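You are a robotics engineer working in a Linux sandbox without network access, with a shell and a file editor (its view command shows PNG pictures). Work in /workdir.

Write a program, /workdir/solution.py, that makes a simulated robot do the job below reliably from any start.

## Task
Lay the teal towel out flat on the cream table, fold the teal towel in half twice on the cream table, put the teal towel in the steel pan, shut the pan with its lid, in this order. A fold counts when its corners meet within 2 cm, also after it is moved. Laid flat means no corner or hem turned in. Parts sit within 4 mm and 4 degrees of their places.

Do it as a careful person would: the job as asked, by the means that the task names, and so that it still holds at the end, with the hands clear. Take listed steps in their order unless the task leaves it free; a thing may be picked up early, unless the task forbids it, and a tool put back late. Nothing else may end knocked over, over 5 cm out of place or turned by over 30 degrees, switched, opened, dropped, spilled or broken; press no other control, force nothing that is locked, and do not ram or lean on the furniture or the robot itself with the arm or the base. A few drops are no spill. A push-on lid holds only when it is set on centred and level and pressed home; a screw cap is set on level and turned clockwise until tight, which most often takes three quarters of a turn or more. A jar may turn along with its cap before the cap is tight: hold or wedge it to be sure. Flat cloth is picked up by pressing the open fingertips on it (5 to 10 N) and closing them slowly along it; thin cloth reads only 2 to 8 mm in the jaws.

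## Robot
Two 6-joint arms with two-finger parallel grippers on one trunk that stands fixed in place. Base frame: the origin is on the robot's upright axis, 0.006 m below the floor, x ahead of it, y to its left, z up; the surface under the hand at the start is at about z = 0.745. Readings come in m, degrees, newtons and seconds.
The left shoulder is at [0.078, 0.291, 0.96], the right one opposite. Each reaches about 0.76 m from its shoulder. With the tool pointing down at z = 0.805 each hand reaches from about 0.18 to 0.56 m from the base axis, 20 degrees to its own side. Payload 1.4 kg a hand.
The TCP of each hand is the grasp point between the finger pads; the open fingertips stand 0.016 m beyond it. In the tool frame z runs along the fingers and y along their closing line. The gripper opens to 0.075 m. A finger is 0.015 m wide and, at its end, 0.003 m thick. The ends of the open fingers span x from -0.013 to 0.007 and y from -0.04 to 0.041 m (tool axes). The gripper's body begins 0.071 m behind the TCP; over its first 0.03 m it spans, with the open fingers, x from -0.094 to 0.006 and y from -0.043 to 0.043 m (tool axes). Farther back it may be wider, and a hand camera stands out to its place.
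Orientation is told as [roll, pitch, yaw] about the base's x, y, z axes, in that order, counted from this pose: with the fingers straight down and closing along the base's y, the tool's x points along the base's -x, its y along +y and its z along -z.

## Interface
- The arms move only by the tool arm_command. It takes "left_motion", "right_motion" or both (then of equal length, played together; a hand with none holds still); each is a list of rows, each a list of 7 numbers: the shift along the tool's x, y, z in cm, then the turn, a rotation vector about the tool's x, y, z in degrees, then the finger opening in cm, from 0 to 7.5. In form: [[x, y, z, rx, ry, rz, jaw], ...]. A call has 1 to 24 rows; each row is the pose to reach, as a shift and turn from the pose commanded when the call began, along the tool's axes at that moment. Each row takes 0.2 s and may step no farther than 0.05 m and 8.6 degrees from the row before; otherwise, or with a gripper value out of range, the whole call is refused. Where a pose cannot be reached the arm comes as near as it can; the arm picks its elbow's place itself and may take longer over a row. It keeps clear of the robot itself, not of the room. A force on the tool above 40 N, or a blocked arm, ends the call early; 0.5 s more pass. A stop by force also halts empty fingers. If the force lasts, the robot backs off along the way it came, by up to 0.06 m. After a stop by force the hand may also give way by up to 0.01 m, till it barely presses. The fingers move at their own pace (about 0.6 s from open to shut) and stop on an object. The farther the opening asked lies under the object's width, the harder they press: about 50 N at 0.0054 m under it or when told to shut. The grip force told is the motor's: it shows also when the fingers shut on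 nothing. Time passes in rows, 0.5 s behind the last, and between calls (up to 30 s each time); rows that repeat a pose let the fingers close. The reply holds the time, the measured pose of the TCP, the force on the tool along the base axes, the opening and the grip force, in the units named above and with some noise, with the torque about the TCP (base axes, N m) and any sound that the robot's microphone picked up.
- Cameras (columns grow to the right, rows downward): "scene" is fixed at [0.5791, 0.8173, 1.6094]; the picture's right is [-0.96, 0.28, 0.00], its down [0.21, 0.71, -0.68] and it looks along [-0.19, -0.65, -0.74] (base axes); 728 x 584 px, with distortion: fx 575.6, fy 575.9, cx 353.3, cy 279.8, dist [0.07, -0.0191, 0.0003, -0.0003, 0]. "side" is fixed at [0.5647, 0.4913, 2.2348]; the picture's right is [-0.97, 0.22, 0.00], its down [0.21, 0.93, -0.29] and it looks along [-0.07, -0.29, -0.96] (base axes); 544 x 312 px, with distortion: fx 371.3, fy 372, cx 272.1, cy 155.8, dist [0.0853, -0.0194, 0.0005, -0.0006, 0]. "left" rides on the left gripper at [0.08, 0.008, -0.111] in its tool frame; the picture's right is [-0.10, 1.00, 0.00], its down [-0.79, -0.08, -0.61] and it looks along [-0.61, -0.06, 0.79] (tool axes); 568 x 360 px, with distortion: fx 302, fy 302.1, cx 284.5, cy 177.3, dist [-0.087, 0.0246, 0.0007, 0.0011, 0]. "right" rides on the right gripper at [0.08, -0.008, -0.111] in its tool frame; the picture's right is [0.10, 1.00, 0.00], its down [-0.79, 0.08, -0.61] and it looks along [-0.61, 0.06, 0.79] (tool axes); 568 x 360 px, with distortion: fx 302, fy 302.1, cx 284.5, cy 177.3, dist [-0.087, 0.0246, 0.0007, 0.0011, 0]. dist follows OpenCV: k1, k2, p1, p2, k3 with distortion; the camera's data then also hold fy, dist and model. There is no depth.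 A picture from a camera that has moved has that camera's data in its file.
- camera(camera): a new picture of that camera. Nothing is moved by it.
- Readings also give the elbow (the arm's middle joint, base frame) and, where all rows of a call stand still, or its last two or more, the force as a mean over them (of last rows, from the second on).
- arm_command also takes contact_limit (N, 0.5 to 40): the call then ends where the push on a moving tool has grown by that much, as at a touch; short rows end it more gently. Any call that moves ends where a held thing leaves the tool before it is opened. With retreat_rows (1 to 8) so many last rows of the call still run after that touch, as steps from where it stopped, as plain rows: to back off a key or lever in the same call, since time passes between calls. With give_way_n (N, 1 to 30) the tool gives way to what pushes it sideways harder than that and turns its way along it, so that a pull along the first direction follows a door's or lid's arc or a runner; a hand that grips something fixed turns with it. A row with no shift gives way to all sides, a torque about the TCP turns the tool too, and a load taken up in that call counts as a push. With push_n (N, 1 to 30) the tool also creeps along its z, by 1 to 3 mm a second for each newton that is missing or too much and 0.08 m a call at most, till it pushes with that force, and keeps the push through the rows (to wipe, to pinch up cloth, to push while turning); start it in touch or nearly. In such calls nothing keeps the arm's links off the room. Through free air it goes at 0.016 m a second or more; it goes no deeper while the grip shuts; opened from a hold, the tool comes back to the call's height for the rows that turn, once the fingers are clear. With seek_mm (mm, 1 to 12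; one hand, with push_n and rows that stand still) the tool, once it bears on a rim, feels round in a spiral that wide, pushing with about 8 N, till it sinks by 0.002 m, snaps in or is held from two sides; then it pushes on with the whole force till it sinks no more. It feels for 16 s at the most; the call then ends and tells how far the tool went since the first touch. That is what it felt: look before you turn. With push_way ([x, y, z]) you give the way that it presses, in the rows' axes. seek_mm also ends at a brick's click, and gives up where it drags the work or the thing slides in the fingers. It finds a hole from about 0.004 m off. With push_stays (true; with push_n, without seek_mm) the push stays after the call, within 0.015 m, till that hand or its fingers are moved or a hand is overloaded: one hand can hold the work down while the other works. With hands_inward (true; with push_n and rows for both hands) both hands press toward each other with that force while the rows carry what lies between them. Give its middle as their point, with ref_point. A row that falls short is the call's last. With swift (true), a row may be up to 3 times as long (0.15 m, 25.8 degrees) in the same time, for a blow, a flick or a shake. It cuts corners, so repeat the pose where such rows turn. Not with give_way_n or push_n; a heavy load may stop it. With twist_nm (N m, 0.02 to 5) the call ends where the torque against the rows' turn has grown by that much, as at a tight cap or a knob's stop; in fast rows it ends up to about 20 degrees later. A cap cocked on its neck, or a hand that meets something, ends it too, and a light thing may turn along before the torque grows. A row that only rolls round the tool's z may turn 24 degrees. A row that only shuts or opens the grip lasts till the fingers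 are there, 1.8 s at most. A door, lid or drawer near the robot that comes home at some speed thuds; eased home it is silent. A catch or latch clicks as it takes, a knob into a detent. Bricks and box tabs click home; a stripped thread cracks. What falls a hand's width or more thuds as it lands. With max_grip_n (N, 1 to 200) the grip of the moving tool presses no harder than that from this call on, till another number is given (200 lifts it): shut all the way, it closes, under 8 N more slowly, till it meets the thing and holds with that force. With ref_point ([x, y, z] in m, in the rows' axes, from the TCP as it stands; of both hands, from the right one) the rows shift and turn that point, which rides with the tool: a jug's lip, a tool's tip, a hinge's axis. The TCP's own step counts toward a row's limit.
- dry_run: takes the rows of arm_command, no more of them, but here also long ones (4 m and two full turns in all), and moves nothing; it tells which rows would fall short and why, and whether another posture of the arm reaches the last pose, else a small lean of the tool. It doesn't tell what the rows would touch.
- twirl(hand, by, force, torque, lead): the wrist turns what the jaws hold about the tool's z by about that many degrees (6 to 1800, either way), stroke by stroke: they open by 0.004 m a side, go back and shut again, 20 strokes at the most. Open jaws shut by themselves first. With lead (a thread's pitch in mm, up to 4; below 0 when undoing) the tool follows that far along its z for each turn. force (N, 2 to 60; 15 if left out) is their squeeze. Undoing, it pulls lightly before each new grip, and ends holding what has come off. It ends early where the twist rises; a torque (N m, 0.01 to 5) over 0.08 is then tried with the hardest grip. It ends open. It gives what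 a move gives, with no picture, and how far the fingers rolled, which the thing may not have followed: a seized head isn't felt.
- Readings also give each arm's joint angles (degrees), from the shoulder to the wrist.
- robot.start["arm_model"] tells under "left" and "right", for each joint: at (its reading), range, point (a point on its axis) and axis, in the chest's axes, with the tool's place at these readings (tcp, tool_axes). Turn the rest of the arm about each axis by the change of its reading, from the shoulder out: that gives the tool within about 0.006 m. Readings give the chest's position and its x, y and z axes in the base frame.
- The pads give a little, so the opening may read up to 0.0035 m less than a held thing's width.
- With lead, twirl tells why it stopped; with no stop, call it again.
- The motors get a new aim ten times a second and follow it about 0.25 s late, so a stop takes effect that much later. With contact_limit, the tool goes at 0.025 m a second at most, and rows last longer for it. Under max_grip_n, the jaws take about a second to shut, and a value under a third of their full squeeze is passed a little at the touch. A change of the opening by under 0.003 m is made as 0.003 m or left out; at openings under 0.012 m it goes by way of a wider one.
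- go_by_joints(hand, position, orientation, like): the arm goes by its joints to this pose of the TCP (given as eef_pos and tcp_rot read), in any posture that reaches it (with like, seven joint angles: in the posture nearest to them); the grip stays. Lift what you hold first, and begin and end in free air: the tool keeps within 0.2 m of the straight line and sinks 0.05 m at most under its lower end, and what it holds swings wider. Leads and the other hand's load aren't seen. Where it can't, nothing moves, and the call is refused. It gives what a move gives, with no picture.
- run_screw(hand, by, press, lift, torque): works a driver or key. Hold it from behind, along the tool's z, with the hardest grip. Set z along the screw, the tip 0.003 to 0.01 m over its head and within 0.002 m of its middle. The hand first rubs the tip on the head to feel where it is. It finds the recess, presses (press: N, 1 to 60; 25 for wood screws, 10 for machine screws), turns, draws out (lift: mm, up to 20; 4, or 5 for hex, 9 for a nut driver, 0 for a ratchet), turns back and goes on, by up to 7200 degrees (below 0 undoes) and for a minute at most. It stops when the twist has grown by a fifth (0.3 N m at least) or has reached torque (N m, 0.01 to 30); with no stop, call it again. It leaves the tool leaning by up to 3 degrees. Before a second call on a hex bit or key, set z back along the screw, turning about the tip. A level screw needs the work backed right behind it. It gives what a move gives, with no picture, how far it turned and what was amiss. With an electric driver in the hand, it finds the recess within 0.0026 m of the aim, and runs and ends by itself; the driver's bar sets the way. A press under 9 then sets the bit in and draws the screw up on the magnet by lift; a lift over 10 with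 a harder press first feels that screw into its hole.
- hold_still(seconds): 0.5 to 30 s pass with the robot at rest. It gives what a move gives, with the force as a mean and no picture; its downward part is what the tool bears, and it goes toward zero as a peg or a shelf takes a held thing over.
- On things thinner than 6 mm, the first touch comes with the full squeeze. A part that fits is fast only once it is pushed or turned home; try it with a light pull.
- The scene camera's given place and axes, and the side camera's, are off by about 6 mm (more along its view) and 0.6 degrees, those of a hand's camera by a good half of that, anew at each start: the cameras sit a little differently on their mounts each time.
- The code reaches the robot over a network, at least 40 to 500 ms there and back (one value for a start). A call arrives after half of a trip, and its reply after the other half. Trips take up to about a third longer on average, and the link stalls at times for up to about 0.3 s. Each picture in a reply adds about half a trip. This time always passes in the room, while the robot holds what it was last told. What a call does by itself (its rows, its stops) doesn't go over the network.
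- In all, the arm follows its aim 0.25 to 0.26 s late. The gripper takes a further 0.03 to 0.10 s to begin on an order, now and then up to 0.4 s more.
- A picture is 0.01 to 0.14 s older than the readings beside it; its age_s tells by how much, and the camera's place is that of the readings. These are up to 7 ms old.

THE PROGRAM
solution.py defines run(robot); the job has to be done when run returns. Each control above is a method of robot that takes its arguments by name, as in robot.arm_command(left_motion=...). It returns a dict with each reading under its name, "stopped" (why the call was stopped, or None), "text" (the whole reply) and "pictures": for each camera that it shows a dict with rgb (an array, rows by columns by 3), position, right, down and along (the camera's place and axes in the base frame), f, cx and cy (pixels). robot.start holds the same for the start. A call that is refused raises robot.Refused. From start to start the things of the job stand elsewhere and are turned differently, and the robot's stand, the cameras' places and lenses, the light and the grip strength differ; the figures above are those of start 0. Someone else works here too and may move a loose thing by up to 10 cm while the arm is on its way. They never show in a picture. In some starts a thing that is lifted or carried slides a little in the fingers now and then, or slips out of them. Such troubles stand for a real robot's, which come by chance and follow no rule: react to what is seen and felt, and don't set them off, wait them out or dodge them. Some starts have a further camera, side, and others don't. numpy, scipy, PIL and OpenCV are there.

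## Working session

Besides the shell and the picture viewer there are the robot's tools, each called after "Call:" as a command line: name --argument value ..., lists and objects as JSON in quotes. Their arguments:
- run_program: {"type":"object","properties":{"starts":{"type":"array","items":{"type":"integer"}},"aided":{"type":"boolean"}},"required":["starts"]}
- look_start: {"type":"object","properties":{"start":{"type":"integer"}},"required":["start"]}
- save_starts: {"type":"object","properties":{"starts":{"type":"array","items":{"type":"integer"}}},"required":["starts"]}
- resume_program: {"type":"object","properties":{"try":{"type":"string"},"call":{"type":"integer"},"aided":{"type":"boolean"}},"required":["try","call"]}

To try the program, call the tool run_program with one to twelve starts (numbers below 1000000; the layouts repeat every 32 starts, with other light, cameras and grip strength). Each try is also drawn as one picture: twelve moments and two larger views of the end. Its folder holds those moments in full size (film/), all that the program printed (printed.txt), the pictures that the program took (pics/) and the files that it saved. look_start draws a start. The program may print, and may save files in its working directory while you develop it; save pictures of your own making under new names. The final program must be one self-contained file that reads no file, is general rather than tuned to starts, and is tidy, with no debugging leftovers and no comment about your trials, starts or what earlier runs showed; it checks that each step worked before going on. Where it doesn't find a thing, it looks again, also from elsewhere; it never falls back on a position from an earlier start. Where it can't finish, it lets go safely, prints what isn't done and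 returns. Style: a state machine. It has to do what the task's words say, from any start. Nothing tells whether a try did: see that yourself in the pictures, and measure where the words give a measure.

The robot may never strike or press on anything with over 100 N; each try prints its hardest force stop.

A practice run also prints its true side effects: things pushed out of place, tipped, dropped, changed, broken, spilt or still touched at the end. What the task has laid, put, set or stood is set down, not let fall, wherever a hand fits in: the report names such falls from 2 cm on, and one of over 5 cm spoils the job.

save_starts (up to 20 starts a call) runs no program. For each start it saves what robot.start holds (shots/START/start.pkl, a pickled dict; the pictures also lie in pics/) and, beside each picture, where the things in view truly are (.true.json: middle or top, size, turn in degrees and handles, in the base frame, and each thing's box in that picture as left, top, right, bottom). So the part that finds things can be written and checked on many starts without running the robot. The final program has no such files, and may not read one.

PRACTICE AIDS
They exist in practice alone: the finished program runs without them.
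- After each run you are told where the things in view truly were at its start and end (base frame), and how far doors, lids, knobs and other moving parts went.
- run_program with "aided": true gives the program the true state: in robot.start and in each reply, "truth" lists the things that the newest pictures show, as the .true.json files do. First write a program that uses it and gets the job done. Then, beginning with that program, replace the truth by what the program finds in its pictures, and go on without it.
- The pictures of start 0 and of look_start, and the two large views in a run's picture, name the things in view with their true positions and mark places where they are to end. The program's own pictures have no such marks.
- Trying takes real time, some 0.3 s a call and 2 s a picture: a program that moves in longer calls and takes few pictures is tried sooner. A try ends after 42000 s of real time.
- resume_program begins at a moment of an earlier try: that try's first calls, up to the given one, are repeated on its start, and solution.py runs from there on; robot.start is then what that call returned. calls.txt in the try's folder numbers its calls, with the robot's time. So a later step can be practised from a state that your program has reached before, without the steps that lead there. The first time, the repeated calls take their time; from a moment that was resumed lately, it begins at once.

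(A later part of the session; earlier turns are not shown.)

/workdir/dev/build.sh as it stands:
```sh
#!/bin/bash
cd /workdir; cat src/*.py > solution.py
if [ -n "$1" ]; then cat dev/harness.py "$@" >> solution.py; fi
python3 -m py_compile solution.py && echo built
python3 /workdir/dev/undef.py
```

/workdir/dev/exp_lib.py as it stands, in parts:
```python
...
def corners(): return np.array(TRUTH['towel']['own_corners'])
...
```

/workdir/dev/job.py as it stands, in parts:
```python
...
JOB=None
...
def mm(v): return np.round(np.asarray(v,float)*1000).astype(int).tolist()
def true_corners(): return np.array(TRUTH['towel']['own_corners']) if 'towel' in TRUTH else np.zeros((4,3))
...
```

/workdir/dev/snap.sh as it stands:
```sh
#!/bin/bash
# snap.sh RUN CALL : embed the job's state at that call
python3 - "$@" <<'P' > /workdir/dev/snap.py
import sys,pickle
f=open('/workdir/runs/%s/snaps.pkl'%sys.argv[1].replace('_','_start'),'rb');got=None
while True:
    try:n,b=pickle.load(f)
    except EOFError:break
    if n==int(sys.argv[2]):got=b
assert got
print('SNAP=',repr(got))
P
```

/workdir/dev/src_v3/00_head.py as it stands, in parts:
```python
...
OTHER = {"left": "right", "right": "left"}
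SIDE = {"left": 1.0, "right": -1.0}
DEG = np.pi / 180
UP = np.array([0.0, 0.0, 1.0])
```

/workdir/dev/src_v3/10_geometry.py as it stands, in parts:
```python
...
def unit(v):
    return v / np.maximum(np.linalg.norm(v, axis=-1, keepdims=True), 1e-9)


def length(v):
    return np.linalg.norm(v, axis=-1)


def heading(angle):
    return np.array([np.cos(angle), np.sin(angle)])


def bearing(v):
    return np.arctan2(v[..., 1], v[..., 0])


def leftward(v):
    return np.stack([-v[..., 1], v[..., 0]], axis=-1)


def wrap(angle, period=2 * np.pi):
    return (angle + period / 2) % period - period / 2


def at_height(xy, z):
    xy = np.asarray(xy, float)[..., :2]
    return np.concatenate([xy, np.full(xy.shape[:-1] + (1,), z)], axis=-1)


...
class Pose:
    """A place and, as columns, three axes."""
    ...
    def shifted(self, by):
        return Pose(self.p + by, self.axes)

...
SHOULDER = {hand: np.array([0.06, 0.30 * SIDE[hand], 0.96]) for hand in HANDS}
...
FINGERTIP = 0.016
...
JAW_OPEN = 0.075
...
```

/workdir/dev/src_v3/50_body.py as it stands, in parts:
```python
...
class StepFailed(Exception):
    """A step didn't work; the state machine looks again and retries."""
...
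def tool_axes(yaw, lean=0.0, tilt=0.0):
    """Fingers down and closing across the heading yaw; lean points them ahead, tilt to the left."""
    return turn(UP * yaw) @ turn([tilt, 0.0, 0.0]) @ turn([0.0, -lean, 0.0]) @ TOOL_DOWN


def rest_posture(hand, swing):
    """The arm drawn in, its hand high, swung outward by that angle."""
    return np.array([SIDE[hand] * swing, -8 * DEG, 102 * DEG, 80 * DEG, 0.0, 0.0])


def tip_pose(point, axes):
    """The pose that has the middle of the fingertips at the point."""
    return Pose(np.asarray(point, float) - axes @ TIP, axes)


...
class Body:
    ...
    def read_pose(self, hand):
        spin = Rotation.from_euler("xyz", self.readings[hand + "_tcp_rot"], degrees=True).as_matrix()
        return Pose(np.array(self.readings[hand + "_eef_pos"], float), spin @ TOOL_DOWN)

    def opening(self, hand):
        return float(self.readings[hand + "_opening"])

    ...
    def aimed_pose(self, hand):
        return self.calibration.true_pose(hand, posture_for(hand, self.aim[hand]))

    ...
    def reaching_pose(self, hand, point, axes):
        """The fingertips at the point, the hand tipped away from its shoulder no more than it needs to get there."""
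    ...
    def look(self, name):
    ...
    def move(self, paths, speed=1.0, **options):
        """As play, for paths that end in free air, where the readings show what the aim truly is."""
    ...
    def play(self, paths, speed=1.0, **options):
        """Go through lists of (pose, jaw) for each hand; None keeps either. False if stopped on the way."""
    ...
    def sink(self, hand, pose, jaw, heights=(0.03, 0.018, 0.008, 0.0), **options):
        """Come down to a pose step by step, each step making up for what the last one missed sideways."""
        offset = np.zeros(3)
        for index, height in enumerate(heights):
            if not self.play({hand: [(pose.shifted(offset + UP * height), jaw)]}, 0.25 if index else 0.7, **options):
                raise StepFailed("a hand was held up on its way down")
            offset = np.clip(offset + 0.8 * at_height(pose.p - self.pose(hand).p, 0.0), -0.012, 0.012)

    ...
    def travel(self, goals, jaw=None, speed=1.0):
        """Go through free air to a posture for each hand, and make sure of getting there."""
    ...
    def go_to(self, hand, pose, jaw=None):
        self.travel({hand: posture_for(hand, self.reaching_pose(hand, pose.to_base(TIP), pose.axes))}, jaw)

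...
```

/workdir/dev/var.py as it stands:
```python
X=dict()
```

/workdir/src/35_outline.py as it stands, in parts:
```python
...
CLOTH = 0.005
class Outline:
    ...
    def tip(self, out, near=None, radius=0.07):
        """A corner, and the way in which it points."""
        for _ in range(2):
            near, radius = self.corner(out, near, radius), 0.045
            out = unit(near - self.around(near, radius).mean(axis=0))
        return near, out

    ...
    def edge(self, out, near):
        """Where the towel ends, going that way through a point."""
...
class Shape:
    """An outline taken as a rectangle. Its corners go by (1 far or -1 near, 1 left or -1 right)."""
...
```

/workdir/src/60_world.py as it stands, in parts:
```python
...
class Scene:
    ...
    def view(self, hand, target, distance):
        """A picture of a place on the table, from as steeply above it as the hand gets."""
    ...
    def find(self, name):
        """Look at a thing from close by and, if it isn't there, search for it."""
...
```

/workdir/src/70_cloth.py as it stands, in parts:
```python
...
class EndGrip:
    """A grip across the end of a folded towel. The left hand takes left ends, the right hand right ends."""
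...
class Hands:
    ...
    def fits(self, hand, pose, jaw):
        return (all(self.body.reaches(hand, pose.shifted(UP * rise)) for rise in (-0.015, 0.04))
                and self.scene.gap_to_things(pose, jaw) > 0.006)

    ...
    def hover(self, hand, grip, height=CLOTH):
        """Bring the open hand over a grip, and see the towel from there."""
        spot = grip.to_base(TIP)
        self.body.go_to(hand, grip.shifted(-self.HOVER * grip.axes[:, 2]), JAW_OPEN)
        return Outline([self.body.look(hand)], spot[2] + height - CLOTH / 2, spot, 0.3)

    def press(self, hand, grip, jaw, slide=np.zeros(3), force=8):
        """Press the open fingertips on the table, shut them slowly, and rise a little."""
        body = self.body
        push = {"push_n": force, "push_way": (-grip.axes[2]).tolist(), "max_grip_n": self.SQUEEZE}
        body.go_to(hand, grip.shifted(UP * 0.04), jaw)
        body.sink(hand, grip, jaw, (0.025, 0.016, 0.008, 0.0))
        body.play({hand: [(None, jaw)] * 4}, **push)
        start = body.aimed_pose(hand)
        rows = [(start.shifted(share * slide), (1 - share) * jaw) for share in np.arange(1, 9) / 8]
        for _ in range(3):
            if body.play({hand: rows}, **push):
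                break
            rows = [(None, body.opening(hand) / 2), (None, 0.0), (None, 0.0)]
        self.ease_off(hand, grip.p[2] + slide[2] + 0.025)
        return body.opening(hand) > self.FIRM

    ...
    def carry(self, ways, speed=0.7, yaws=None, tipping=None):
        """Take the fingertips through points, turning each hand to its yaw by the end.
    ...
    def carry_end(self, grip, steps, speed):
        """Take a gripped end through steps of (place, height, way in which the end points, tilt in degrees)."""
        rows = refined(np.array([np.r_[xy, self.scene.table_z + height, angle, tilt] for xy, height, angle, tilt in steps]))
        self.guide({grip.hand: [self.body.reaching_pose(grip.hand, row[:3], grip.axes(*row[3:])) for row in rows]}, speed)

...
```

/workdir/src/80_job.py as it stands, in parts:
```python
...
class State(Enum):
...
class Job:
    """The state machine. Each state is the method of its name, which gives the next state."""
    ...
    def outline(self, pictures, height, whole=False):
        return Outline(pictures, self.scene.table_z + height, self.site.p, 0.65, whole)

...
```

```bash
cd /workdir && cat src/00_head.py src/10_geometry.py src/35_outline.py
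```

```text
"""Spread a towel, fold it twice, lay it in a pan and shut the pan with its lid.

The job is a state machine (class Job, at the end). Every state looks before it acts, and the
state after it checks the result. Lengths are in metres, in the base frame; angles are in
radians unless a name or a comment says degrees.
"""
import itertools
from collections import Counter
from contextlib import suppress
from dataclasses import dataclass
from enum import Enum, auto
from functools import cached_property

import cv2
import numpy as np
from scipy import ndimage
from scipy.optimize import least_squares
from scipy.spatial.transform import Rotation

HANDS = ("left", "right")
OTHER = {"left": "right", "right": "left"}
SIDE = {"left": 1.0, "right": -1.0}
DEG = np.pi / 180
UP = np.array([0.0, 0.0, 1.0])


# ---------------------------------------------------------------- geometry

def unit(v):
    return v / np.maximum(np.linalg.norm(v, axis=-1, keepdims=True), 1e-9)


def length(v):
    return np.linalg.norm(v, axis=-1)


def heading(angle):
    return np.array([np.cos(angle), np.sin(angle)])


def bearing(v):
    return np.arctan2(v[..., 1], v[..., 0])


def leftward(v):
    return np.stack([-v[..., 1], v[..., 0]], axis=-1)


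def wrap(angle, period=2 * np.pi):
    return (angle + period / 2) % period - period / 2


def at_height(xy, z):
    xy = np.asarray(xy, float)[..., :2]
    return np.concatenate([xy, np.full(xy.shape[:-1] + (1,), z)], axis=-1)


def turn(vector):
    """Matrix of a rotation vector."""
    return cv2.Rodrigues(np.asarray(vector, float))[0]


def turn_vector(matrix):
    return Rotation.from_matrix(matrix).as_rotvec()


def rectangle(centre, angle, half):
    """Corners, anticlockwise."""
    u = heading(angle)
    signs = np.array([[1, 1], [-1, 1], [-1, -1], [1, -1]]) * half
    return np.asarray(centre)[:2] + signs @ np.array([u, leftward(u)])


def segment_distance(points, a, b):
    share = np.sum((points - a) * (b - a), -1) / np.maximum(np.sum((b - a) ** 2, -1), 1e-12)
    return length(points - a - np.clip(share, 0, 1)[..., None] * (b - a))


@dataclass
class Pose:
    """A place and, as columns, three axes."""
    p: np.ndarray
    axes: np.ndarray

    def to_base(self, points):
        return np.asarray(points) @ self.axes.T + self.p

    def from_base(self, points):
        return (np.asarray(points) - self.p) @ self.axes

    def __matmul__(self, other):
        return Pose(self.to_base(other.p), self.axes @ other.axes)

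    def inverse(self):
        return Pose(-self.p @ self.axes, self.axes.T)

    def shifted(self, by):
        return Pose(self.p + by, self.axes)

    def nudged(self, error):
        """Shifted by error[:3] and turned by error[3:], in its own axes."""
        return self @ Pose(error[:3], turn(error[3:]))

    def towards(self, other, share):
        return Pose(self.p + share * (other.p - self.p),
                    self.axes @ turn(share * turn_vector(self.axes.T @ other.axes)))

    @property
    def yaw(self):
        return bearing(self.axes[:, 0])


def level_pose(xy, z, yaw):
    return Pose(at_height(xy, z), turn(UP * yaw))


def refined(points, count=3):
    """A line through these points, in finer steps and without its first point."""
    return np.vstack([np.linspace(a, b, count + 1)[1:] for a, b in zip(points, points[1:])])


def border(centre, angle, half):
    """Points all round a rectangle."""
    return refined(rectangle(centre, angle, half)[[0, 1, 2, 3, 0]], 10)


def outside(place, half, points):
    """How far points lie outside a rectangle, seen from above; below zero if inside."""
    beyond = np.abs(place.from_base(at_height(points, place.p[2]))[..., :2]) - half
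    return length(np.maximum(beyond, 0)) + np.minimum(beyond.max(axis=-1), 0)


# ---------------------------------------------------------------- the robot's build

SHOULDER = {hand: np.array([0.06, 0.30 * SIDE[hand], 0.96]) for hand in HANDS}
SHOULDER_LINK, UPPER_ARM, WRIST_LINK = 0.02, 0.264, 0.074
FOREARM, FOREARM_BEND = np.hypot(0.245, 0.06), np.arctan2(0.06, 0.245)
WRIST_TO_TCP = np.array([0.044, 0.0, 0.1664])
FINGERTIP = 0.016
TIP = np.array([-0.003, 0.0, FINGERTIP])
JAW_OPEN = 0.075
TOOL_DOWN = np.diag([-1.0, 1.0, -1.0])
# A posture: swing of the arm, shoulder, elbow, wrist pitch, wrist sway, roll.
POSTURE_LOW = np.array([-140, -60, 33, -88, -80, -118]) * DEG
POSTURE_HIGH = np.array([140, 110, 168, 88, 80, 118]) * DEG
# Balls (x, y, z, radius) that fill the hand, in the tool's axes.
HAND_BALLS = np.array([
    [-0.006, 0, -0.005, 0.016], [-0.018, 0, -0.035, 0.028], [-0.025, 0, -0.075, 0.036],
    [-0.063, 0, -0.080, 0.036], [-0.044, 0.045, -0.078, 0.028], [-0.044, -0.045, -0.078, 0.028],
    [-0.044, 0, -0.120, 0.036], [-0.044, 0, -0.166, 0.042], [0.005, 0, -0.125, 0.016],
    [0.040, 0, -0.120, 0.016], [0.082, 0, -0.115, 0.026]])
FINGER = np.array([[0.009, -0.003, 0.018], [0.009, 0.006, 0.018], [-0.015, -0.003, 0.018], [-0.075, -0.003, -0.06],
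                   [-0.004, -0.003, -0.072], [-0.004, 0.029, -0.072], [-0.004, 0.033, -0.055], [-0.075, 0.033, -0.06]])
PALM = np.array([[-0.094, -0.065, -0.101], [0.002, 0.065, -0.059]])
DECK = np.array([[-0.08, -0.452, 0.80], [0.162, 0.452, 0.88]])
MAST = np.array([[-0.03, -0.03, 0.88], [0.03, 0.03, 1.45]])


def forward(hand, posture):
    """Pose of the TCP and the places of the arm's joints."""
    swing, shoulder, elbow, wrist, sway, roll = posture
    out = np.array([np.cos(swing), np.sin(swing), 0.0])
    side = np.array([-out[1], out[0], 0.0])

    def dipped(angle):
        return np.cos(angle) * out - np.sin(angle) * UP

    fore = shoulder + elbow - np.pi / 2
    link, x = dipped(fore + wrist), dipped(fore + wrist + np.pi / 2)
    joints = np.cumsum([SHOULDER[hand] + SHOULDER_LINK * out, UPPER_ARM * dipped(shoulder - np.pi / 2),
                        FOREARM * dipped(fore - FOREARM_BEND), WRIST_LINK * link, -0.07 * x], axis=0)
    z = np.cos(sway) * link + np.sin(sway) * side
    y = np.cos(sway) * side - np.sin(sway) * link
    axes = np.array([np.cos(roll) * x + np.sin(roll) * y, np.cos(roll) * y - np.sin(roll) * x, z]).T
    return Pose(joints[3] + axes @ WRIST_TO_TCP, axes), joints


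def posture_for(hand, pose):
    """The elbow-up posture for a pose; beyond reach, the stretched one."""
    x, z = pose.axes[:, 0], pose.axes[:, 2]
    wrist = pose.p - pose.axes @ WRIST_TO_TCP - SHOULDER[hand]
    swing = np.arctan2(wrist[1], wrist[0])
    out = np.array([np.cos(swing), np.sin(swing), 0.0])
    side = np.array([-out[1], out[0], 0.0])
    pitch, sway = np.arctan2(-z[2], z @ out), np.arcsin(np.clip(z @ side, -1, 1))
    ahead = wrist @ out - SHOULDER_LINK - WRIST_LINK * np.cos(pitch)
    above = wrist[2] + WRIST_LINK * np.sin(pitch)
    span = np.hypot(ahead, above)
    rise = np.arctan2(above, ahead) + np.arccos(
        min(1.0, (UPPER_ARM ** 2 + span ** 2 - FOREARM ** 2) / (2 * UPPER_ARM * span)))
    fore = FOREARM_BEND - np.arctan2(above - UPPER_ARM * np.sin(rise), ahead - UPPER_ARM * np.cos(rise))
    link = np.cos(pitch) * out - np.sin(pitch) * UP
    roll = np.arctan2(x @ (np.cos(sway) * side - np.sin(sway) * link),
                      x @ (-np.sin(pitch) * out - np.cos(pitch) * UP))
    return np.array([swing, np.pi / 2 - rise, fore + rise, pitch - fore, sway, roll])


def slack(posture):
    """Angle left to the nearest end of a joint."""
    return min(np.min(posture - POSTURE_LOW), np.min(POSTURE_HIGH - posture))


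def arm_balls(hand, posture):
    """Balls (x, y, z, radius) that fill the arm; those of the hand come first."""
    pose, joints = forward(hand, posture)
    share = np.linspace(0, 1, 6)[:, None]
    centres = np.vstack([pose.to_base(HAND_BALLS[:, :3]), joints[0] + share * (joints[1] - joints[0]),
                         joints[1] + 0.055 * UP * (1 - share) + share * (joints[2] - joints[1]), joints[4]])
    return np.column_stack([centres, np.r_[HAND_BALLS[:, 3], np.full(13, 0.046)]])


def ball_gap(first, second):
    return np.min(length(first[:, None, :3] - second[None, :, :3]) - first[:, None, 3] - second[None, :, 3])


def box_gap(centres, radii, box):
    return np.min(length(centres - np.clip(centres, *box)) - radii)


def box_corners(box, count=2):
    """The corners of a box, or a finer grid in it."""
    return np.array(list(itertools.product(*np.linspace(*box, count).T)))


# ---------------------------------------------------------------- finding the towel

CLOTH = 0.005


class Outline:
    """Where the towel covers a level plane, as some pictures show it."""

    CELL = 0.002

    def __init__(self, pictures, z, centre, reach, whole=False):
        self.grid = plan_grid(centre, 0, reach, self.CELL)
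        teal = bare = np.zeros(self.grid.shape[:2], bool)
        for picture in pictures:
            pixels = picture.project(at_height(self.grid, z))
            covered = sample(picture.towel, pixels) > 0.5
            teal = teal | covered
            bare = bare | (~covered & (sample(cv2.dilate(picture.hidden, disc(4)), pixels, 1.0) == 0))
        teal &= ~bare
        labels, _ = ndimage.label(cv2.dilate(teal.astype(np.uint8), disc(3)))
        sizes = np.bincount(labels[teal], minlength=labels.max() + 1)
        self.mask = teal & (sizes[labels] >= max(60, sizes.max() * whole))
        self.cells = self.grid[self.mask]
        self.rim = self.grid[self.mask & ndimage.binary_dilation(bare & ~ndimage.binary_fill_holes(self.mask))]
        self.cut_off = self.grid[self.mask & ndimage.binary_dilation(~teal & ~bare, iterations=2)]
        self.area = len(self.cells) * self.CELL ** 2
        if len(self.rim) < 10:
            raise StepFailed("the towel wasn't seen")

    def around(self, point, radius):
        return self.cells[length(self.cells - point[:2]) < radius]

    def corner(self, out, near=None, radius=0.06):
        """The point that sticks out farthest that way."""
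        cells = self.cells if near is None else self.around(near, radius)
        if len(cells) < 40:
            raise StepFailed("the towel isn't where it was expected")
        reach = cells @ unit(out)
        return cells[reach > reach.max() - 0.003].mean(axis=0) + 0.002 * unit(out)

    def tip(self, out, near=None, radius=0.07):
        """A corner, and the way in which it points."""
        for _ in range(2):
            near, radius = self.corner(out, near, radius), 0.045
            out = unit(near - self.around(near, radius).mean(axis=0))
        return near, out

    def angle_at(self, corner, radius=0.04):
        return 2 * len(self.around(corner, radius)) * (self.CELL / radius) ** 2

    def edge(self, out, near):
        """Where the towel ends, going that way through a point."""
        aside, ahead = ((self.cells - near) @ np.column_stack([leftward(out), out])).T
        ahead = ahead[(np.abs(aside) < 0.01) & (np.abs(ahead) < 0.06)]
        if len(ahead) < 20:
            raise StepFailed("the towel isn't where it was expected")
        return near + out * np.sort(ahead)[-5]


class Shape:
    """An outline taken as a rectangle. Its corners go by (1 far or -1 near, 1 left or -1 right)."""

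    def __init__(self, outline, yaw):
        self.outline = outline
        centre, size, angle = cv2.minAreaRect((1000 * outline.cells).astype(np.float32))
        self.centre, self.size = np.array(centre) / 1000, np.sort(size) / 1000
        self.yaw = yaw + wrap((angle + 90 * (size[0] > size[1])) * DEG - yaw, np.pi)
        self.across, self.along = heading(self.yaw), leftward(heading(self.yaw))
        self.corners = {(i, j): outline.corner(i * self.across + j * self.along)
                        for i, j in ((1, 1), (-1, 1), (-1, -1), (1, -1))}
        self.angles = {key: outline.angle_at(corner) for key, corner in self.corners.items()}
        ring = np.array(list(self.corners.values()))
        following = np.roll(ring, -1, axis=0)
        self.widths, self.lengths = length(following - ring).reshape(2, 2).T
        self.raggedness = np.percentile(segment_distance(outline.rim[:, None], ring, following).min(axis=1), 99)

    def is_neat(self, folds):
        """Whether this is the towel lying flat, after so many folds. Only the far corners are then its own."""
        widths, lengths, area = (((0.278, 0.32), (0.425, 0.475), 0.124), ((0.115, 0.165), (0.42, 0.475), 0.06),
                                 ((0.115, 0.175), (0.19, 0.25), 0.029))[folds]
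        own = [angle for (side, _), angle in self.angles.items() if side == 1 or not folds]
        return (widths[0] < min(self.widths) and self.size[0] < widths[1] and self.outline.area > area
                and lengths[0] < min(self.lengths) and self.size[1] < lengths[1]
                and max(own) < 122 * DEG and self.raggedness < (0.025 if folds else 0.018))

    def open_hem(self, tried):
        """The long side (1 far, -1 near) that lies best spread out, with both its corners free; None if neither.

        A side counts as worse for each time that it has been tried.
        """
        def flaw(side):
            span = length(self.corners[side, 1] - self.corners[side, -1])
            return max(abs(span - 0.44) / 0.05, *(abs(self.angles[side, j] - 92 * DEG) / (36 * DEG) for j in (1, -1)))

        sides = [side for side in (-1, 1) if flaw(side) < 1 and tried.count(side) < 3 and self.outline.area > 0.085]
        return min(sides, key=lambda side: flaw(side) + 0.4 * tried.count(side), default=None)


def hem_contrast(picture, z, start, end):
    """How clearly a hem that lies on other cloth shows, roughly along this line."""
    cloth = np.where(cv2.erode(picture.towel, disc(2)) > 0, picture.grey, np.float32(np.nan))
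    share, across = np.linspace(0, 1, 50)[:, None, None], leftward(unit(end - start))
    best = 0.0
    for slant in np.arange(-0.03, 0.031, 0.002):
        aside = np.arange(-0.04, 0.04, 0.001)[:, None] + slant * (share - 0.5)
        strip = sample(cloth, picture.project(at_height(start + share * (end - start) + aside * across, z)), np.nan)
        dips = np.nan_to_num(np.clip(strip[:, :-6] + strip[:, 6:] - 2 * strip[:, 3:-3], -0.25, 0.25))
        best = max(best, dips.mean(axis=0).max())
    return best
```

```bash
cd /workdir && cat src/50_body.py src/60_world.py
```

```text
# ---------------------------------------------------------------- moving the arms

class StepFailed(Exception):
    """A step didn't work; the state machine looks again and retries."""


# The joints after the swing, for an arm that is drawn in and looks ahead.
WATCHING = np.array([-35, 115, 62, 0, 0]) * DEG


def tool_axes(yaw, lean=0.0, tilt=0.0):
    """Fingers down and closing across the heading yaw; lean points them ahead, tilt to the left."""
    return turn(UP * yaw) @ turn([tilt, 0.0, 0.0]) @ turn([0.0, -lean, 0.0]) @ TOOL_DOWN


def rest_posture(hand, swing):
    """The arm drawn in, its hand high, swung outward by that angle."""
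    return np.array([SIDE[hand] * swing, -8 * DEG, 102 * DEG, 80 * DEG, 0.0, 0.0])


def tip_pose(point, axes):
    """The pose that has the middle of the fingertips at the point."""
    return Pose(np.asarray(point, float) - axes @ TIP, axes)


def arms_gap(postures):
    return ball_gap(*(arm_balls(hand, postures[hand]) for hand in HANDS))


class Body:
    """The robot's controls, in true poses: the calibration is applied both ways."""

    ROW_SHIFT, ROW_TURN, ROWS_A_CALL = 0.047, 8.2 * DEG, 24
    LAG_SHIFT, LAG_TURN = 0.004, 0.6 * DEG
    EMPTY = 0.0012

    def __init__(self, robot):
        self.robot = robot
        self.readings = robot.start
        self.aim = {hand: self.read_pose(hand) for hand in HANDS}
        self.jaw = {hand: min(self.opening(hand), JAW_OPEN) for hand in HANDS}
        self.rest_joints = {hand: list(robot.start[hand + "_joint angles"]) for hand in HANDS}
        self.lenses = {name: Picture(name, robot.start["pictures"][name]) for name in HANDS + ("scene",)}
        self.calibration = Calibration({hand: self.aim[hand].inverse() @ self.lenses[hand].told for hand in HANDS})

    def read_pose(self, hand):
        spin = Rotation.from_euler("xyz", self.readings[hand + "_tcp_rot"], degrees=True).as_matrix()
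        return Pose(np.array(self.readings[hand + "_eef_pos"], float), spin @ TOOL_DOWN)

    def opening(self, hand):
        return float(self.readings[hand + "_opening"])

    def holds(self, hand):
        return self.jaw[hand] < self.EMPTY < self.opening(hand)

    def pose(self, hand):
        return self.calibration.true_pose(hand, posture_for(hand, self.read_pose(hand)))

    def tip(self, hand):
        return self.pose(hand).to_base(TIP)

    def yaw(self, hand):
        """The yaw that the hand would have if it were stood upright."""
        axes = self.aimed_pose(hand).axes
        lean = np.cross(axes[:, 2], -UP)
        return bearing(-turn(unit(lean) * np.arccos(np.clip(-axes[2, 2], -1, 1))) @ axes[:, 0])

    def posture(self, hand):
        return posture_for(hand, self.pose(hand))

    def aimed_pose(self, hand):
        return self.calibration.true_pose(hand, posture_for(hand, self.aim[hand]))

    def aimed_posture(self, hand):
        return posture_for(hand, self.aimed_pose(hand))

    def reaches(self, hand, pose, margin=3 * DEG):
        """Within the joints' ranges and clear of the robot's trunk and of the arm's own links."""
        posture = self.calibration.read_posture(hand, pose)
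        if slack(posture) < margin:
            return False
        balls = arm_balls(hand, posture + self.calibration.joint_errors[hand])
        own, upper = balls[:len(HAND_BALLS)], balls[len(HAND_BALLS):len(HAND_BALLS) + 6]
        return min(box_gap(own[:, :3], own[:, 3], DECK), box_gap(balls[:, :3], balls[:, 3], MAST),
                   ball_gap(own, upper)) > 0.012

    def has_room(self, hand, pose):
        """Clear of the other arm, unless that one is free to make way."""
        other = OTHER[hand]
        return not self.holds(other) or arms_gap({hand: posture_for(hand, pose), other: self.aimed_posture(other)}) > 0.02

    def reaching_pose(self, hand, point, axes):
        """The fingertips at the point, the hand tipped away from its shoulder no more than it needs to get there."""
        hinge = unit(np.cross(point - SHOULDER[hand], UP))
        for angle in sorted(np.arange(-39, 106, 3) * DEG, key=abs):
            pose = tip_pose(point, turn(angle * hinge) @ axes)
            if self.reaches(hand, pose):
                return pose
        raise StepFailed("a place is out of reach")

    def as_read(self, hand, pose):
        """What to ask of the robot for a true pose."""
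        posture = self.calibration.read_posture(hand, pose)
        if slack(np.r_[posture[:5], 0.0]) < 0:
            posture = self.calibration.read_posture(hand, self.reaching_pose(hand, pose.to_base(TIP), pose.axes))
        return forward(hand, np.clip(posture, POSTURE_LOW, POSTURE_HIGH))[0]

    def look(self, name):
        picture = Picture(name, self.robot.camera(camera=name)["pictures"][name])
        if name in HANDS:
            picture.posture = posture_for(name, picture.told @ self.calibration.mounts[name].inverse())
        picture.camera = self.calibration.camera(picture)
        for hand in HANDS:
            if hand != name:
                picture.hide_balls(arm_balls(hand, self.posture(hand)))
            picture.hide_fingers(self.pose(hand), self.opening(hand))
        for box in (DECK, MAST):
            picture.hide_hull(box_corners(box, 12))
        return picture

    def move(self, paths, speed=1.0, **options):
        """As play, for paths that end in free air, where the readings show what the aim truly is."""
        done = self.play(paths, speed, **options)
        for hand in paths:
            read, aim = self.read_pose(hand), self.aim[hand]
            shift, twist = aim.p - read.p, turn_vector(read.axes.T @ aim.axes)
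            self.aim[hand] = Pose(read.p + unit(shift) * min(length(shift), self.LAG_SHIFT),
                                  read.axes @ turn(unit(twist) * min(length(twist), self.LAG_TURN)))
        return done

    def play(self, paths, speed=1.0, **options):
        """Go through lists of (pose, jaw) for each hand; None keeps either. False if stopped on the way."""
        rows = {hand: [(self.aim[hand], self.jaw[hand])] for hand in paths}
        for leg in zip(*paths.values()):
            ends, count = {}, 1
            for hand, (pose, jaw) in zip(paths, leg):
                start, start_jaw = rows[hand][-1]
                end = start if pose is None else self.as_read(hand, pose)
                ends[hand] = (start, end, start_jaw, start_jaw if jaw is None else jaw)
                count = max(count, int(np.ceil(length(end.p - start.p) / (self.ROW_SHIFT * speed))),
                            int(np.ceil(length(turn_vector(start.axes.T @ end.axes)) / (self.ROW_TURN * speed ** 0.5))))
            for hand, (start, end, start_jaw, end_jaw) in ends.items():
                rows[hand] += [(start.towards(end, share), start_jaw + share * (end_jaw - start_jaw))
                               for share in np.arange(1, count + 1) / count]
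        total = len(next(iter(rows.values())))
        return all(self.send({hand: rows[hand][first:first + self.ROWS_A_CALL] for hand in rows}, options)
                   for first in range(1, total, self.ROWS_A_CALL))

    def send(self, rows, options):
        motions = {}
        for hand in rows:
            back = self.aim[hand].inverse()
            motions[hand + "_motion"] = [
                np.r_[100 * (back @ pose).p, turn_vector((back @ pose).axes) / DEG, np.clip(100 * jaw, 0, 7.5)].tolist()
                for pose, jaw in rows[hand]]
        try:
            self.readings = self.robot.arm_command(**motions, **options)
        except self.robot.Refused as refusal:
            raise StepFailed(f"a move was refused: {refusal}") from refusal
        stopped = self.readings["stopped"] or "out of reach" in self.readings["text"]
        for hand in rows:
            if stopped:
                self.take_up_aim(hand, [(self.aim[hand], self.jaw[hand])] + rows[hand])
            else:
                self.aim[hand], self.jaw[hand] = rows[hand][-1]
        return not stopped

    def take_up_aim(self, hand, rows):
        """After a stop the aim lies on the rows' line, as far along as the tool got."""
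        read = self.read_pose(hand)
        passed = [(a.towards(b, share), jaw) for (a, _), (b, jaw) in zip(rows, rows[1:]) for share in np.linspace(0, 1, 21)]
        pose, self.jaw[hand] = min(
            passed, key=lambda row: length(row[0].p - read.p) + 0.05 * np.linalg.norm(row[0].axes - read.axes))
        self.aim[hand] = read if "measured" in self.readings["text"] or length(pose.p - read.p) > 0.008 else pose

    def sink(self, hand, pose, jaw, heights=(0.03, 0.018, 0.008, 0.0), **options):
        """Come down to a pose step by step, each step making up for what the last one missed sideways."""
        offset = np.zeros(3)
        for index, height in enumerate(heights):
            if not self.play({hand: [(pose.shifted(offset + UP * height), jaw)]}, 0.25 if index else 0.7, **options):
                raise StepFailed("a hand was held up on its way down")
            offset = np.clip(offset + 0.8 * at_height(pose.p - self.pose(hand).p, 0.0), -0.012, 0.012)

    def wait(self, seconds):
        self.readings = self.robot.hold_still(seconds=seconds)

    def route(self, goals):
        """Postures on the way to these, joint by joint; None if the robot would be in its own way."""
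        now = {hand: self.aimed_posture(hand) for hand in HANDS}
        count = max(1, int(np.ceil(max(np.abs(goals[hand] - now[hand]).max() for hand in goals) / (14 * DEG))))
        steps = [{hand: now[hand] + share * (goals[hand] - now[hand]) for hand in goals}
                 for share in np.arange(1, count + 1) / count]
        return steps if all(arms_gap({**now, **step}) > min(0.01, arms_gap(now) - 0.002) for step in steps) else None

    def travel(self, goals, jaw=None, speed=1.0):
        """Go through free air to a posture for each hand, and make sure of getting there."""
        steps = self.route(goals)
        if steps is None:
            for hand in itertools.filterfalse(self.holds, HANDS):
                self.follow(self.route({hand: rest_posture(hand, 10 * DEG)}) or [], None, speed)
            steps = self.route(goals)
        if steps is None or not self.follow(steps, jaw, speed):
            raise StepFailed("an arm was held up on its way")
        for _ in range(3):
            astray = [hand for hand in goals if length(self.pose(hand).p - forward(hand, goals[hand])[0].p) > 0.012]
            if not astray:
                return
            self.follow([{hand: goals[hand] for hand in astray}], jaw, speed)
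        raise StepFailed("a hand didn't reach its place")

    def go_to(self, hand, pose, jaw=None):
        self.travel({hand: posture_for(hand, self.reaching_pose(hand, pose.to_base(TIP), pose.axes))}, jaw)

    def draw_in(self, hand):
        """Bring an empty hand to rest, if need be by the robot's own way."""
        posture = rest_posture(hand, 15 * DEG)
        try:
            self.travel({hand: posture}, JAW_OPEN)
        except StepFailed:
            pose = forward(hand, posture)[0]
            with suppress(self.robot.Refused):
                self.readings = self.robot.go_by_joints(
                    hand=hand, position=pose.p.tolist(), like=self.rest_joints[hand],
                    orientation=Rotation.from_matrix(pose.axes @ TOOL_DOWN).as_euler("xyz", degrees=True).tolist())
                self.aim[hand] = self.read_pose(hand)

    def follow(self, steps, jaw, speed):
        paths = {}
        for hand in steps[0] if steps else ():
            floor = min(self.aimed_pose(hand).p[2], forward(hand, steps[-1][hand])[0].p[2])
            poses = [forward(hand, step[hand])[0] for step in steps]
            paths[hand] = [(pose.shifted(UP * max(0.0, floor - pose.p[2])), jaw) for pose in poses]
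        return not paths or self.move(paths, speed)


# ---------------------------------------------------------------- what is known of the table

class Scene:
    """The table, the lid and the pan, and the looks that keep their places up to date."""

    SURE, LIKELY = 0.7, 0.5

    def __init__(self, body):
        self.body = body
        self.table_z = 0.74
        self.places = {}
        self.table = None

    def clear_view(self, points):
        """Draw the arms in so that the scene camera sees these points."""
        camera = self.body.lenses["scene"].told.p
        goals = {}
        for hand in HANDS:
            def cost(swing):
                balls = arm_balls(hand, rest_posture(hand, swing))
                gaps = segment_distance(balls[:, None, :3], points[None], camera) - balls[:, 3:]
                return np.mean(gaps.min(axis=0) < 0.02) + 0.03 * abs(swing - 15 * DEG)

            goals[hand] = rest_posture(hand, min(np.arange(-30, 121, 15) * DEG, key=cost))
        self.body.travel(goals, JAW_OPEN)

    def viewpoints(self, hand, target, distances):
        """Free postures from which the hand's camera has the target between the open fingertips."""
        mount = self.body.calibration.mount(hand)
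        sight = unit(np.array([0.008, 0, FINGERTIP]) - mount.p)
        found = []
        for yaw, ahead, aside, distance in itertools.product(np.arange(-140, 141, 20), (-24, -12, 0, 12, 24),
                                                             (-24, -12, 0, 12, 24), distances):
            axes = turn([aside * DEG, -ahead * DEG, 0]) @ tool_axes(yaw * DEG)
            pose = Pose(target - axes @ (mount.p + distance * sight), axes)
            if pose.p[2] > self.table_z + 0.13 and pose.p[0] < 0.62 and self.body.reaches(hand, pose, 7 * DEG):
                found.append(posture_for(hand, pose))
        return found

    def view(self, hand, target, distance):
        """A picture of a place on the table, from as steeply above it as the hand gets."""
        body, target = self.body, at_height(target, self.table_z)
        options = [q for q in self.viewpoints(hand, target, (distance, 1.25 * distance))
                   if arms_gap({hand: q, OTHER[hand]: body.posture(OTHER[hand])}) > 0.05]

        def cost(posture):
            sight = (forward(hand, posture)[0] @ body.calibration.mount(hand)).p - target
            return length(unit(sight)[:2]) + length(sight) + 0.12 * length(posture - body.posture(hand))

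        if options:
            body.travel({hand: min(options, key=cost)}, JAW_OPEN)
        return body.look(hand)

    def gap_to_things(self, pose, jaw, names=("lid", "pan")):
        """How far a hand at this pose is from the lid and from the pan."""
        balls = np.vstack([HAND_BALLS[:2] + [0, side * jaw / 2, 0, -0.004] for side in (1, -1)] + [HAND_BALLS[2:]])
        return min(box_gap(self.places[name].from_base(pose.to_base(balls[:, :3])), balls[:, 3], box)
                   for name in names for box in SOLIDS[name])

    def floor(self, spot):
        """The height of what a towel lies on there."""
        return self.table_z + SOLIDS["lid"][0, 1, 2] * (outside(self.places["lid"], OUTER_HALF, spot) < 0)

    def tour(self, hand, targets):
        """Pictures of each target from postures as unlike as can be."""
        chosen = []
        away = rest_posture(OTHER[hand], 70 * DEG)
        for target, count in targets:
            options = [q for q in self.viewpoints(hand, target, (0.36, 0.46, 0.6))
                       if arms_gap({hand: q, OTHER[hand]: away}) > 0.04]
            for _ in range(count if options else 0):
                chosen.append(max(options, key=lambda q: min([length((q - c) * [1, 1, 1, 1, 1.5, 1]) for c in chosen] + [2])
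                                  - 3 * length(forward(hand, q)[0].p - target)))
        pictures = []
        while chosen:
            chosen.sort(key=lambda q: -np.abs(q - self.body.posture(hand)).max())
            self.body.travel({hand: chosen.pop(), OTHER[hand]: away}, JAW_OPEN)
            pictures.append(self.body.look(hand))
        return pictures

    def search(self):
        """Find the lid and the pan roughly, anywhere on the table."""
        area = at_height(plan_grid((0.42, 0), 0, 0.6, 0.1)[:, 3:10].reshape(-1, 2), self.table_z)
        self.clear_view(area)
        found = {}
        pictures = [self.body.look("scene")]
        for swing in (-35, 0, 35, 70, None):
            for picture, name in itertools.product(pictures, FRAMES):
                score, place = search_frame(picture, name, self.table_z,
                                            avoid=found["lid"][1] if name == "pan" and "lid" in found else None)
                if score > found.get(name, (0.45,))[0]:
                    found[name] = (score, place)
            if swing is None or len(found) == 2 and min(score for score, _ in found.values()) > 0.55:
                break
            self.body.travel({hand: rest_posture(hand, swing * DEG) for hand in HANDS})
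            pictures = [self.body.look(hand) for hand in HANDS]
        if len(found) < 2:
            raise StepFailed("the lid or the pan wasn't found")
        self.places = {name: place for name, (_, place) in found.items()}

    def calibrate(self):
        """Look at the lid and the pan with every camera, and fit one true frame to it all."""
        self.search()
        pictures = [self.body.look("scene")]
        for hand in HANDS:
            near, far = sorted((place.p for place in self.places.values()), key=lambda p: length(p - SHOULDER[hand]))
            pictures += self.tour(hand, [(far, 3), (near, 4)])
        self.fit_to(pictures)
        self.table = find_table(pictures, self.places)

    def fit_to(self, pictures):
        """First by the lid, which is hard to mistake, then by both things."""
        fixes, misfits = [], []
        for names, doubt in ((["lid"], 8), (FRAMES, 4), (FRAMES, 1.5)):
            known = {fix.picture.name for fix in fixes} | {"scene"}
            for name in FRAMES:
                self.places[name], _ = refine_place(pictures[:1], name, self.places[name])
            fixes = [fix_camera(picture, name, self.places[name], doubt if picture.name in known else 8)
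                     for picture in pictures for name in names
                     if picture.name == "scene" or length(picture.project(self.places[name].p) - picture.middle) < 150]
            fixes = [fix for fix in fixes if fix]
            if fixes:
                self.places, misfits = self.body.calibration.fit(fixes, self.places, pictures)
        self.table_z = self.places["lid"].p[2]
        agreeing = Counter(fix.picture.name for fix, misfit in zip(fixes, misfits) if misfit < 5)
        if min(agreeing[hand] for hand in HANDS) < 2:
            raise StepFailed("the cameras don't agree")

    def nearer_hand(self, point):
        return min(HANDS, key=lambda hand: length((point[:2] - SHOULDER[hand][:2])))

    def locate(self, name, pictures):
        """Bring a thing's place up to date; False if the pictures don't show it near its last place."""
        known = self.places[name]
        place, share = refine_place(pictures, name, known)
        if share < self.SURE or length(place.p - known.p) > 0.01:
            other = next(self.places[key] for key in FRAMES if key != name)
            for picture in pictures:
                _, rough = search_frame(picture, name, self.table_z, known.p, 0.36, avoid=other)
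                if rough is not None:
                    anew, agreeing = refine_place(pictures, name, rough, (9, 5, 3))
                    if agreeing > share + 0.1:
                        place, share = anew, agreeing
        if share > self.LIKELY:
            self.places[name] = place
        return share > self.LIKELY

    def has_moved(self, name):
        """Whether the scene camera shows a thing at another place than its last."""
        known = self.places[name]
        self.locate(name, [self.body.look("scene")])
        if length(self.places[name].p - known.p) < 0.015 and abs(wrap(self.places[name].yaw - known.yaw, np.pi)) < 4 * DEG:
            self.places[name] = known
        return self.places[name] is not known

    def find(self, name):
        """Look at a thing from close by and, if it isn't there, search for it."""
        for distance in (0.4, 0.55, 0.45):
            centre = self.places[name].p
            if self.locate(name, [self.view(self.nearer_hand(centre), centre, distance)]):
                return self.places[name]
            if distance > 0.5:
                self.search()
        raise StepFailed(f"the {name} wasn't found")

    def survey(self, pictures, height, centre):
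        """The towel's outline, with further looks at the parts that these pictures don't show."""
        for _ in range(4):
            outline = Outline(pictures, self.table_z + height, centre, 0.65, whole=True)
            if len(outline.cut_off) < 12:
                break
            spot = outline.cut_off[length(outline.cut_off - outline.cells.mean(axis=0)).argmax()]
            pictures = pictures + [self.view(self.nearer_hand(spot), spot, 0.38)]
        return outline

    def overview(self, centre):
        """A picture of the table with the arms out of the way; things that were moved are found anew."""
        around = plan_grid(centre, 0, 0.28, 0.07).reshape(-1, 2)
        rims = [border(place.p, place.yaw, OUTER_HALF)[::5] for place in self.places.values()]
        self.clear_view(at_height(np.vstack([around] + rims), self.table_z))
        picture = self.body.look("scene")
        for name in FRAMES:
            if not self.locate(name, [picture]):
                centre = self.places[name].p
                self.locate(name, [self.view(self.nearer_hand(centre), centre, 0.45)])
        for wall in SOLIDS["pan"]:
            picture.hide_hull(self.places["pan"].to_base(box_corners(wall)))
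        return picture
```

```bash
cd /workdir && cat > dev/exp_b2.py <<'EOF'
Job.MOST_VISITS=100
import json as _json
_rng=np.random.default_rng()
def _rel(w):
    c=true_corners()-UP*JOB.scene.table_z;c=c[JOB.order];d=c[:,:2]-c[1:3,:2].mean(0)
    return [mm(np.c_[d@leftward(w),-d@w,c[:,2]]),mm(length(d[:,None]-d).max())]
def close_look(self,corner,out,pitch):
    mount=self.body.calibration.mount('right');sight=unit(np.array([0.008,0,FINGERTIP])-mount.p)
    axes=tool_axes(bearing(-out),(pitch-30)*DEG);pose=Pose(at_height(corner,self.scene.table_z+.012)-axes@(mount.p+.225*sight),axes)
    with suppress(StepFailed): self.body.go_to('right',pose,JAW_OPEN)
    return self.body.look('right')
class SideGrip:
    def __init__(s,hand,lean,side,tilt,depth): s.hand,s.lean,s.side,s.TILT,s.DEPTH=hand,lean,side,tilt,depth
    def axes(s,a,tilt): return tool_axes(a-s.side*np.pi/2,s.lean,-s.side*tilt*DEG)
    closing=EndGrip.closing
def see_stack(self,hand,centre,yaw):
    self.body.travel({OTHER[hand]:rest_posture(OTHER[hand],30*DEG)})
    self.shape=Shape(self.outline([self.scene.view(hand,centre,.36)],2*CLOTH,True),yaw);return self.shape
def take_side(self,hand,X,out,half):
    hands,z=self.hands,self.scene.table_z;spot=self.shape.centre+out*half
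    gs=[SideGrip(hand,l*DEG,s,X['tilt'],X['depth']) for l in (0,5,-5,10,15,20) for s in (SIDE[hand],-SIDE[hand])]
    grip=next((g for g in gs if all(hands.fits(hand,p,JAW_OPEN) for p in g.closing(spot,out,z))),None)
    if grip is None: raise StepFailed('no grip')
    o=hands.hover(hand,tip_pose(at_height(spot,z),grip.axes(bearing(out),0)),3*CLOTH)
    a,b=grip.closing(o.edge(out,spot),out,z)
    if not hands.press(hand,a,JAW_OPEN,b.p-a.p,6): raise StepFailed('no hold')
    return grip
def cycle(self,X):
    body,hands,z=self.body,self.hands,self.scene.table_z;S=self.shape;R=dict(X,n0=ROBOT.n,before=_rel(-S.along),size0=mm(S.size));yaw=S.yaw;hand='left';home=self.site.p[:2]
    if X['kind']=='R':
        goal=home+[-.01,-.04];by=wrap(bearing(SHOULDER['right'][:2]-goal)+15*DEG-bearing(S.along)-np.pi)+np.pi
        y0=bearing((S.centre+goal)/2-SHOULDER[hand][:2])-by/2
        P=lambda s,up=0:body.reaching_pose(hand,at_height(S.centre+(goal-S.centre)*min(1,2*s),z+.02+up),tool_axes(y0+s*by))
        body.go_to(hand,P(0,.05),JAW_OPEN);body.sink(hand,P(0),JAW_OPEN)
        push={'push_n':X['force'],'push_way':[0,0,1]}
        body.play({hand:[(None,JAW_OPEN)]*4},**push);sunk=body.pose(hand).p[2]-P(0).p[2]
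        body.play({hand:[(P(s),JAW_OPEN) for s in np.arange(1,23)/22]},**push)
        body.aim[hand]=Pose(at_height(body.aim[hand].p,body.read_pose(hand).p[2]-.015),body.aim[hand].axes)
        body.move({hand:[(P(1,.04),JAW_OPEN)]},.4);body.move({hand:[(P(1,.12),JAW_OPEN)]})
        centre=goal;yaw+=by;R.update(by=round(by/DEG),sunk=mm(sunk))
    else:
        out,L=(-S.across,S.size[0]) if X['kind']=='C' else (S.along,S.size[1])
        if X['kind']=='P':
            hand='right';pan=self.scene.find('pan')
        take=grip=take_side(self,hand,X,out,L/2);first=bearing(out);L=.148 if X['kind']=='C' else .222
        if X['kind']=='P':
            best=None
            for lean,tilt,height,w,q in itertools.product(range(-20,36,5),(20,15,25,10,30,0),(.016,.026,.036),(.08,.068,.056),(1,-1)):
                g=SideGrip(hand,lean*DEG,take.side,X['tilt'],0);sq=bearing(pan.p-SHOULDER[hand])+take.side*np.pi/2;a=sq+wrap(pan.yaw+q*np.pi/2-sq)
                cost=abs(lean)+.7*abs(tilt-20)+1000*height-200*w+abs(a-sq)
                if (best is None or cost<best[0]) and hands.fits(hand,tip_pose(at_height(pan.p[:2]+w*heading(a),z+height),g.axes(a,tilt)),.04): best=(cost,g,pan.p[:2]+w*heading(a),height,a,tilt)
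            _,grip,spot,height,angle,tilt=best;centre=pan.p[:2];first=angle+wrap(first-angle);R.update(put=[round(grip.lean/DEG),tilt,height,round(angle/DEG)])
        else:
            angle=first+wrap(self.site.yaw-S.yaw);spot=home+heading(angle)*(L/2-.025);height,tilt=.014,X['end'];centre=home
        way=heading(angle);start=body.tip(hand)[:2];yaw+=angle-first;T=X['land']
        over=(spot-way*(L-.08),L+.06,angle,T)
        hands.carry_end(take,[(start,.025,first,take.TILT),(start-.01*out,L/2,first,take.TILT),(start,L+.05,first,T),over],.5)
        body.look(hand);R.update(hang=_rel(-leftward(heading(yaw))),op=round(body.opening(hand)*1000,1),take=round(take.lean/DEG))
        d,h=L-.04,L-.017
        hands.carry_end(grip,[over,(spot-way*d,h+.012,angle,T),(spot-way*d*.69,.75*h,angle,T),(spot-way*d*.28,.4*h,angle,(T+tilt)/2),(spot,height,angle,tilt)],.5)
        R['down']=_rel(-leftward(heading(yaw)))
        pose=body.aimed_pose(hand)
        body.move({hand:[(pose.shifted(at_height(a*way,u)),.04) for a,u in ((-.008,.007),(-.008,.007),(.012,.01),(.03,.06))]},.25)
        hands.carry({hand:[body.tip(hand)+UP*.06]})
    S=see_stack(self,hand,centre,yaw)
    print('CYCLE',_json.dumps(dict(R,n=ROBOT.n,after=_rel(-leftward(heading(yaw))),size=mm(S.size),dyaw=round((S.yaw-yaw)/DEG),off=mm(S.centre-centre))))
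    return _rel(S.along)[1]
def _stow(self):
    out=-self.shape.along;corner=self.shape.corners[1,-1];self.order=np.argsort(self.z4)
    self.body.travel({'left':rest_posture('left',30*DEG)})
    close_look(self,corner,out,55);print('CLOSE',ROBOT.n,*corner,bearing(out))
    see_stack(self,'left',self.shape.centre,self.shape.yaw)
    for kind in globals().get('SEQ') or ['BBBRP','BBCRP','RP','BRP'][_rng.integers(4)]:
        c=lambda *v:v[_rng.integers(len(v))]
        X=dict(kind=kind,force=c(3,7)) if kind=='R' else dict(kind=kind,tilt=c(15,28),depth=c(.02,.032),land=c(0,28),end=c(5,20))
        if cycle(self,X)>45 or self.shape.size[0]>.19 and kind!='P': break
    self.stowed=False;self.folds=0
    return State.INSPECT
Job.stow=_stow
EOF
echo "MAX_T=2500;STOP_AT=('recover','inspect');SEQ='BCRP'" > dev/var.py; grep -n "STOW" runs/054_start7/log.txt runs/054_start1/log.txt; dev/snap.sh 046_11 391; dev/build.sh dev/var.py dev/exp_b2.py dev/snap.py dev/job.py
```

```text
runs/054_start7/log.txt:49:301 t512 STOW 
runs/054_start1/log.txt:37:237 t416 STOW 
runs/054_start1/log.txt:81:549 t951 STOW 
runs/054_start1/log.txt:127:898 t1558 STOW 
built
undefined set() set() unused set()
```

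Call:
resume_program --try "046_start11" --call 391 --aided true

```text
start 11: the program ran to its end; ended at 699 s after 7 calls; force stops 0; side effects: none; picture: runs/055_start11/film.png
truly, at the start (base frame, m): teal towel middle [0.391, -0.135, 0.771], its own corners [[0.479, -0.072, 0.756], [0.402, -0.22, 0.753], [0.45, -0.175, 0.793], [0.278, -0.04, 0.753]], 26% lying open; cream table top [0.468, -0.143, 0.75], turned -99.0 degrees; steel pan top [0.409, -0.467, 0.754], turned 40.0 degrees; steel pan middle [0.409, -0.467, 0.78], turned 40.0 degrees; clear pan lid middle [0.476, 0.196, 0.77], turned -138.0 degrees
truly, at the end (base frame, m): teal towel middle [0.352, 0.132, 0.762], its own corners [[0.411, 0.022, 0.753], [0.416, 0.034, 0.769], [0.423, 0.022, 0.761], [0.424, 0.025, 0.756]], 26% lying open; cream table top [0.468, -0.143, 0.75], turned -99.0 degrees; steel pan top [0.409, -0.467, 0.754], turned 40.0 degrees; steel pan middle [0.409, -0.467, 0.78], turned 40.0 degrees; clear pan lid middle [0.372, 0.362, 0.77], turned -94.0 degrees
```

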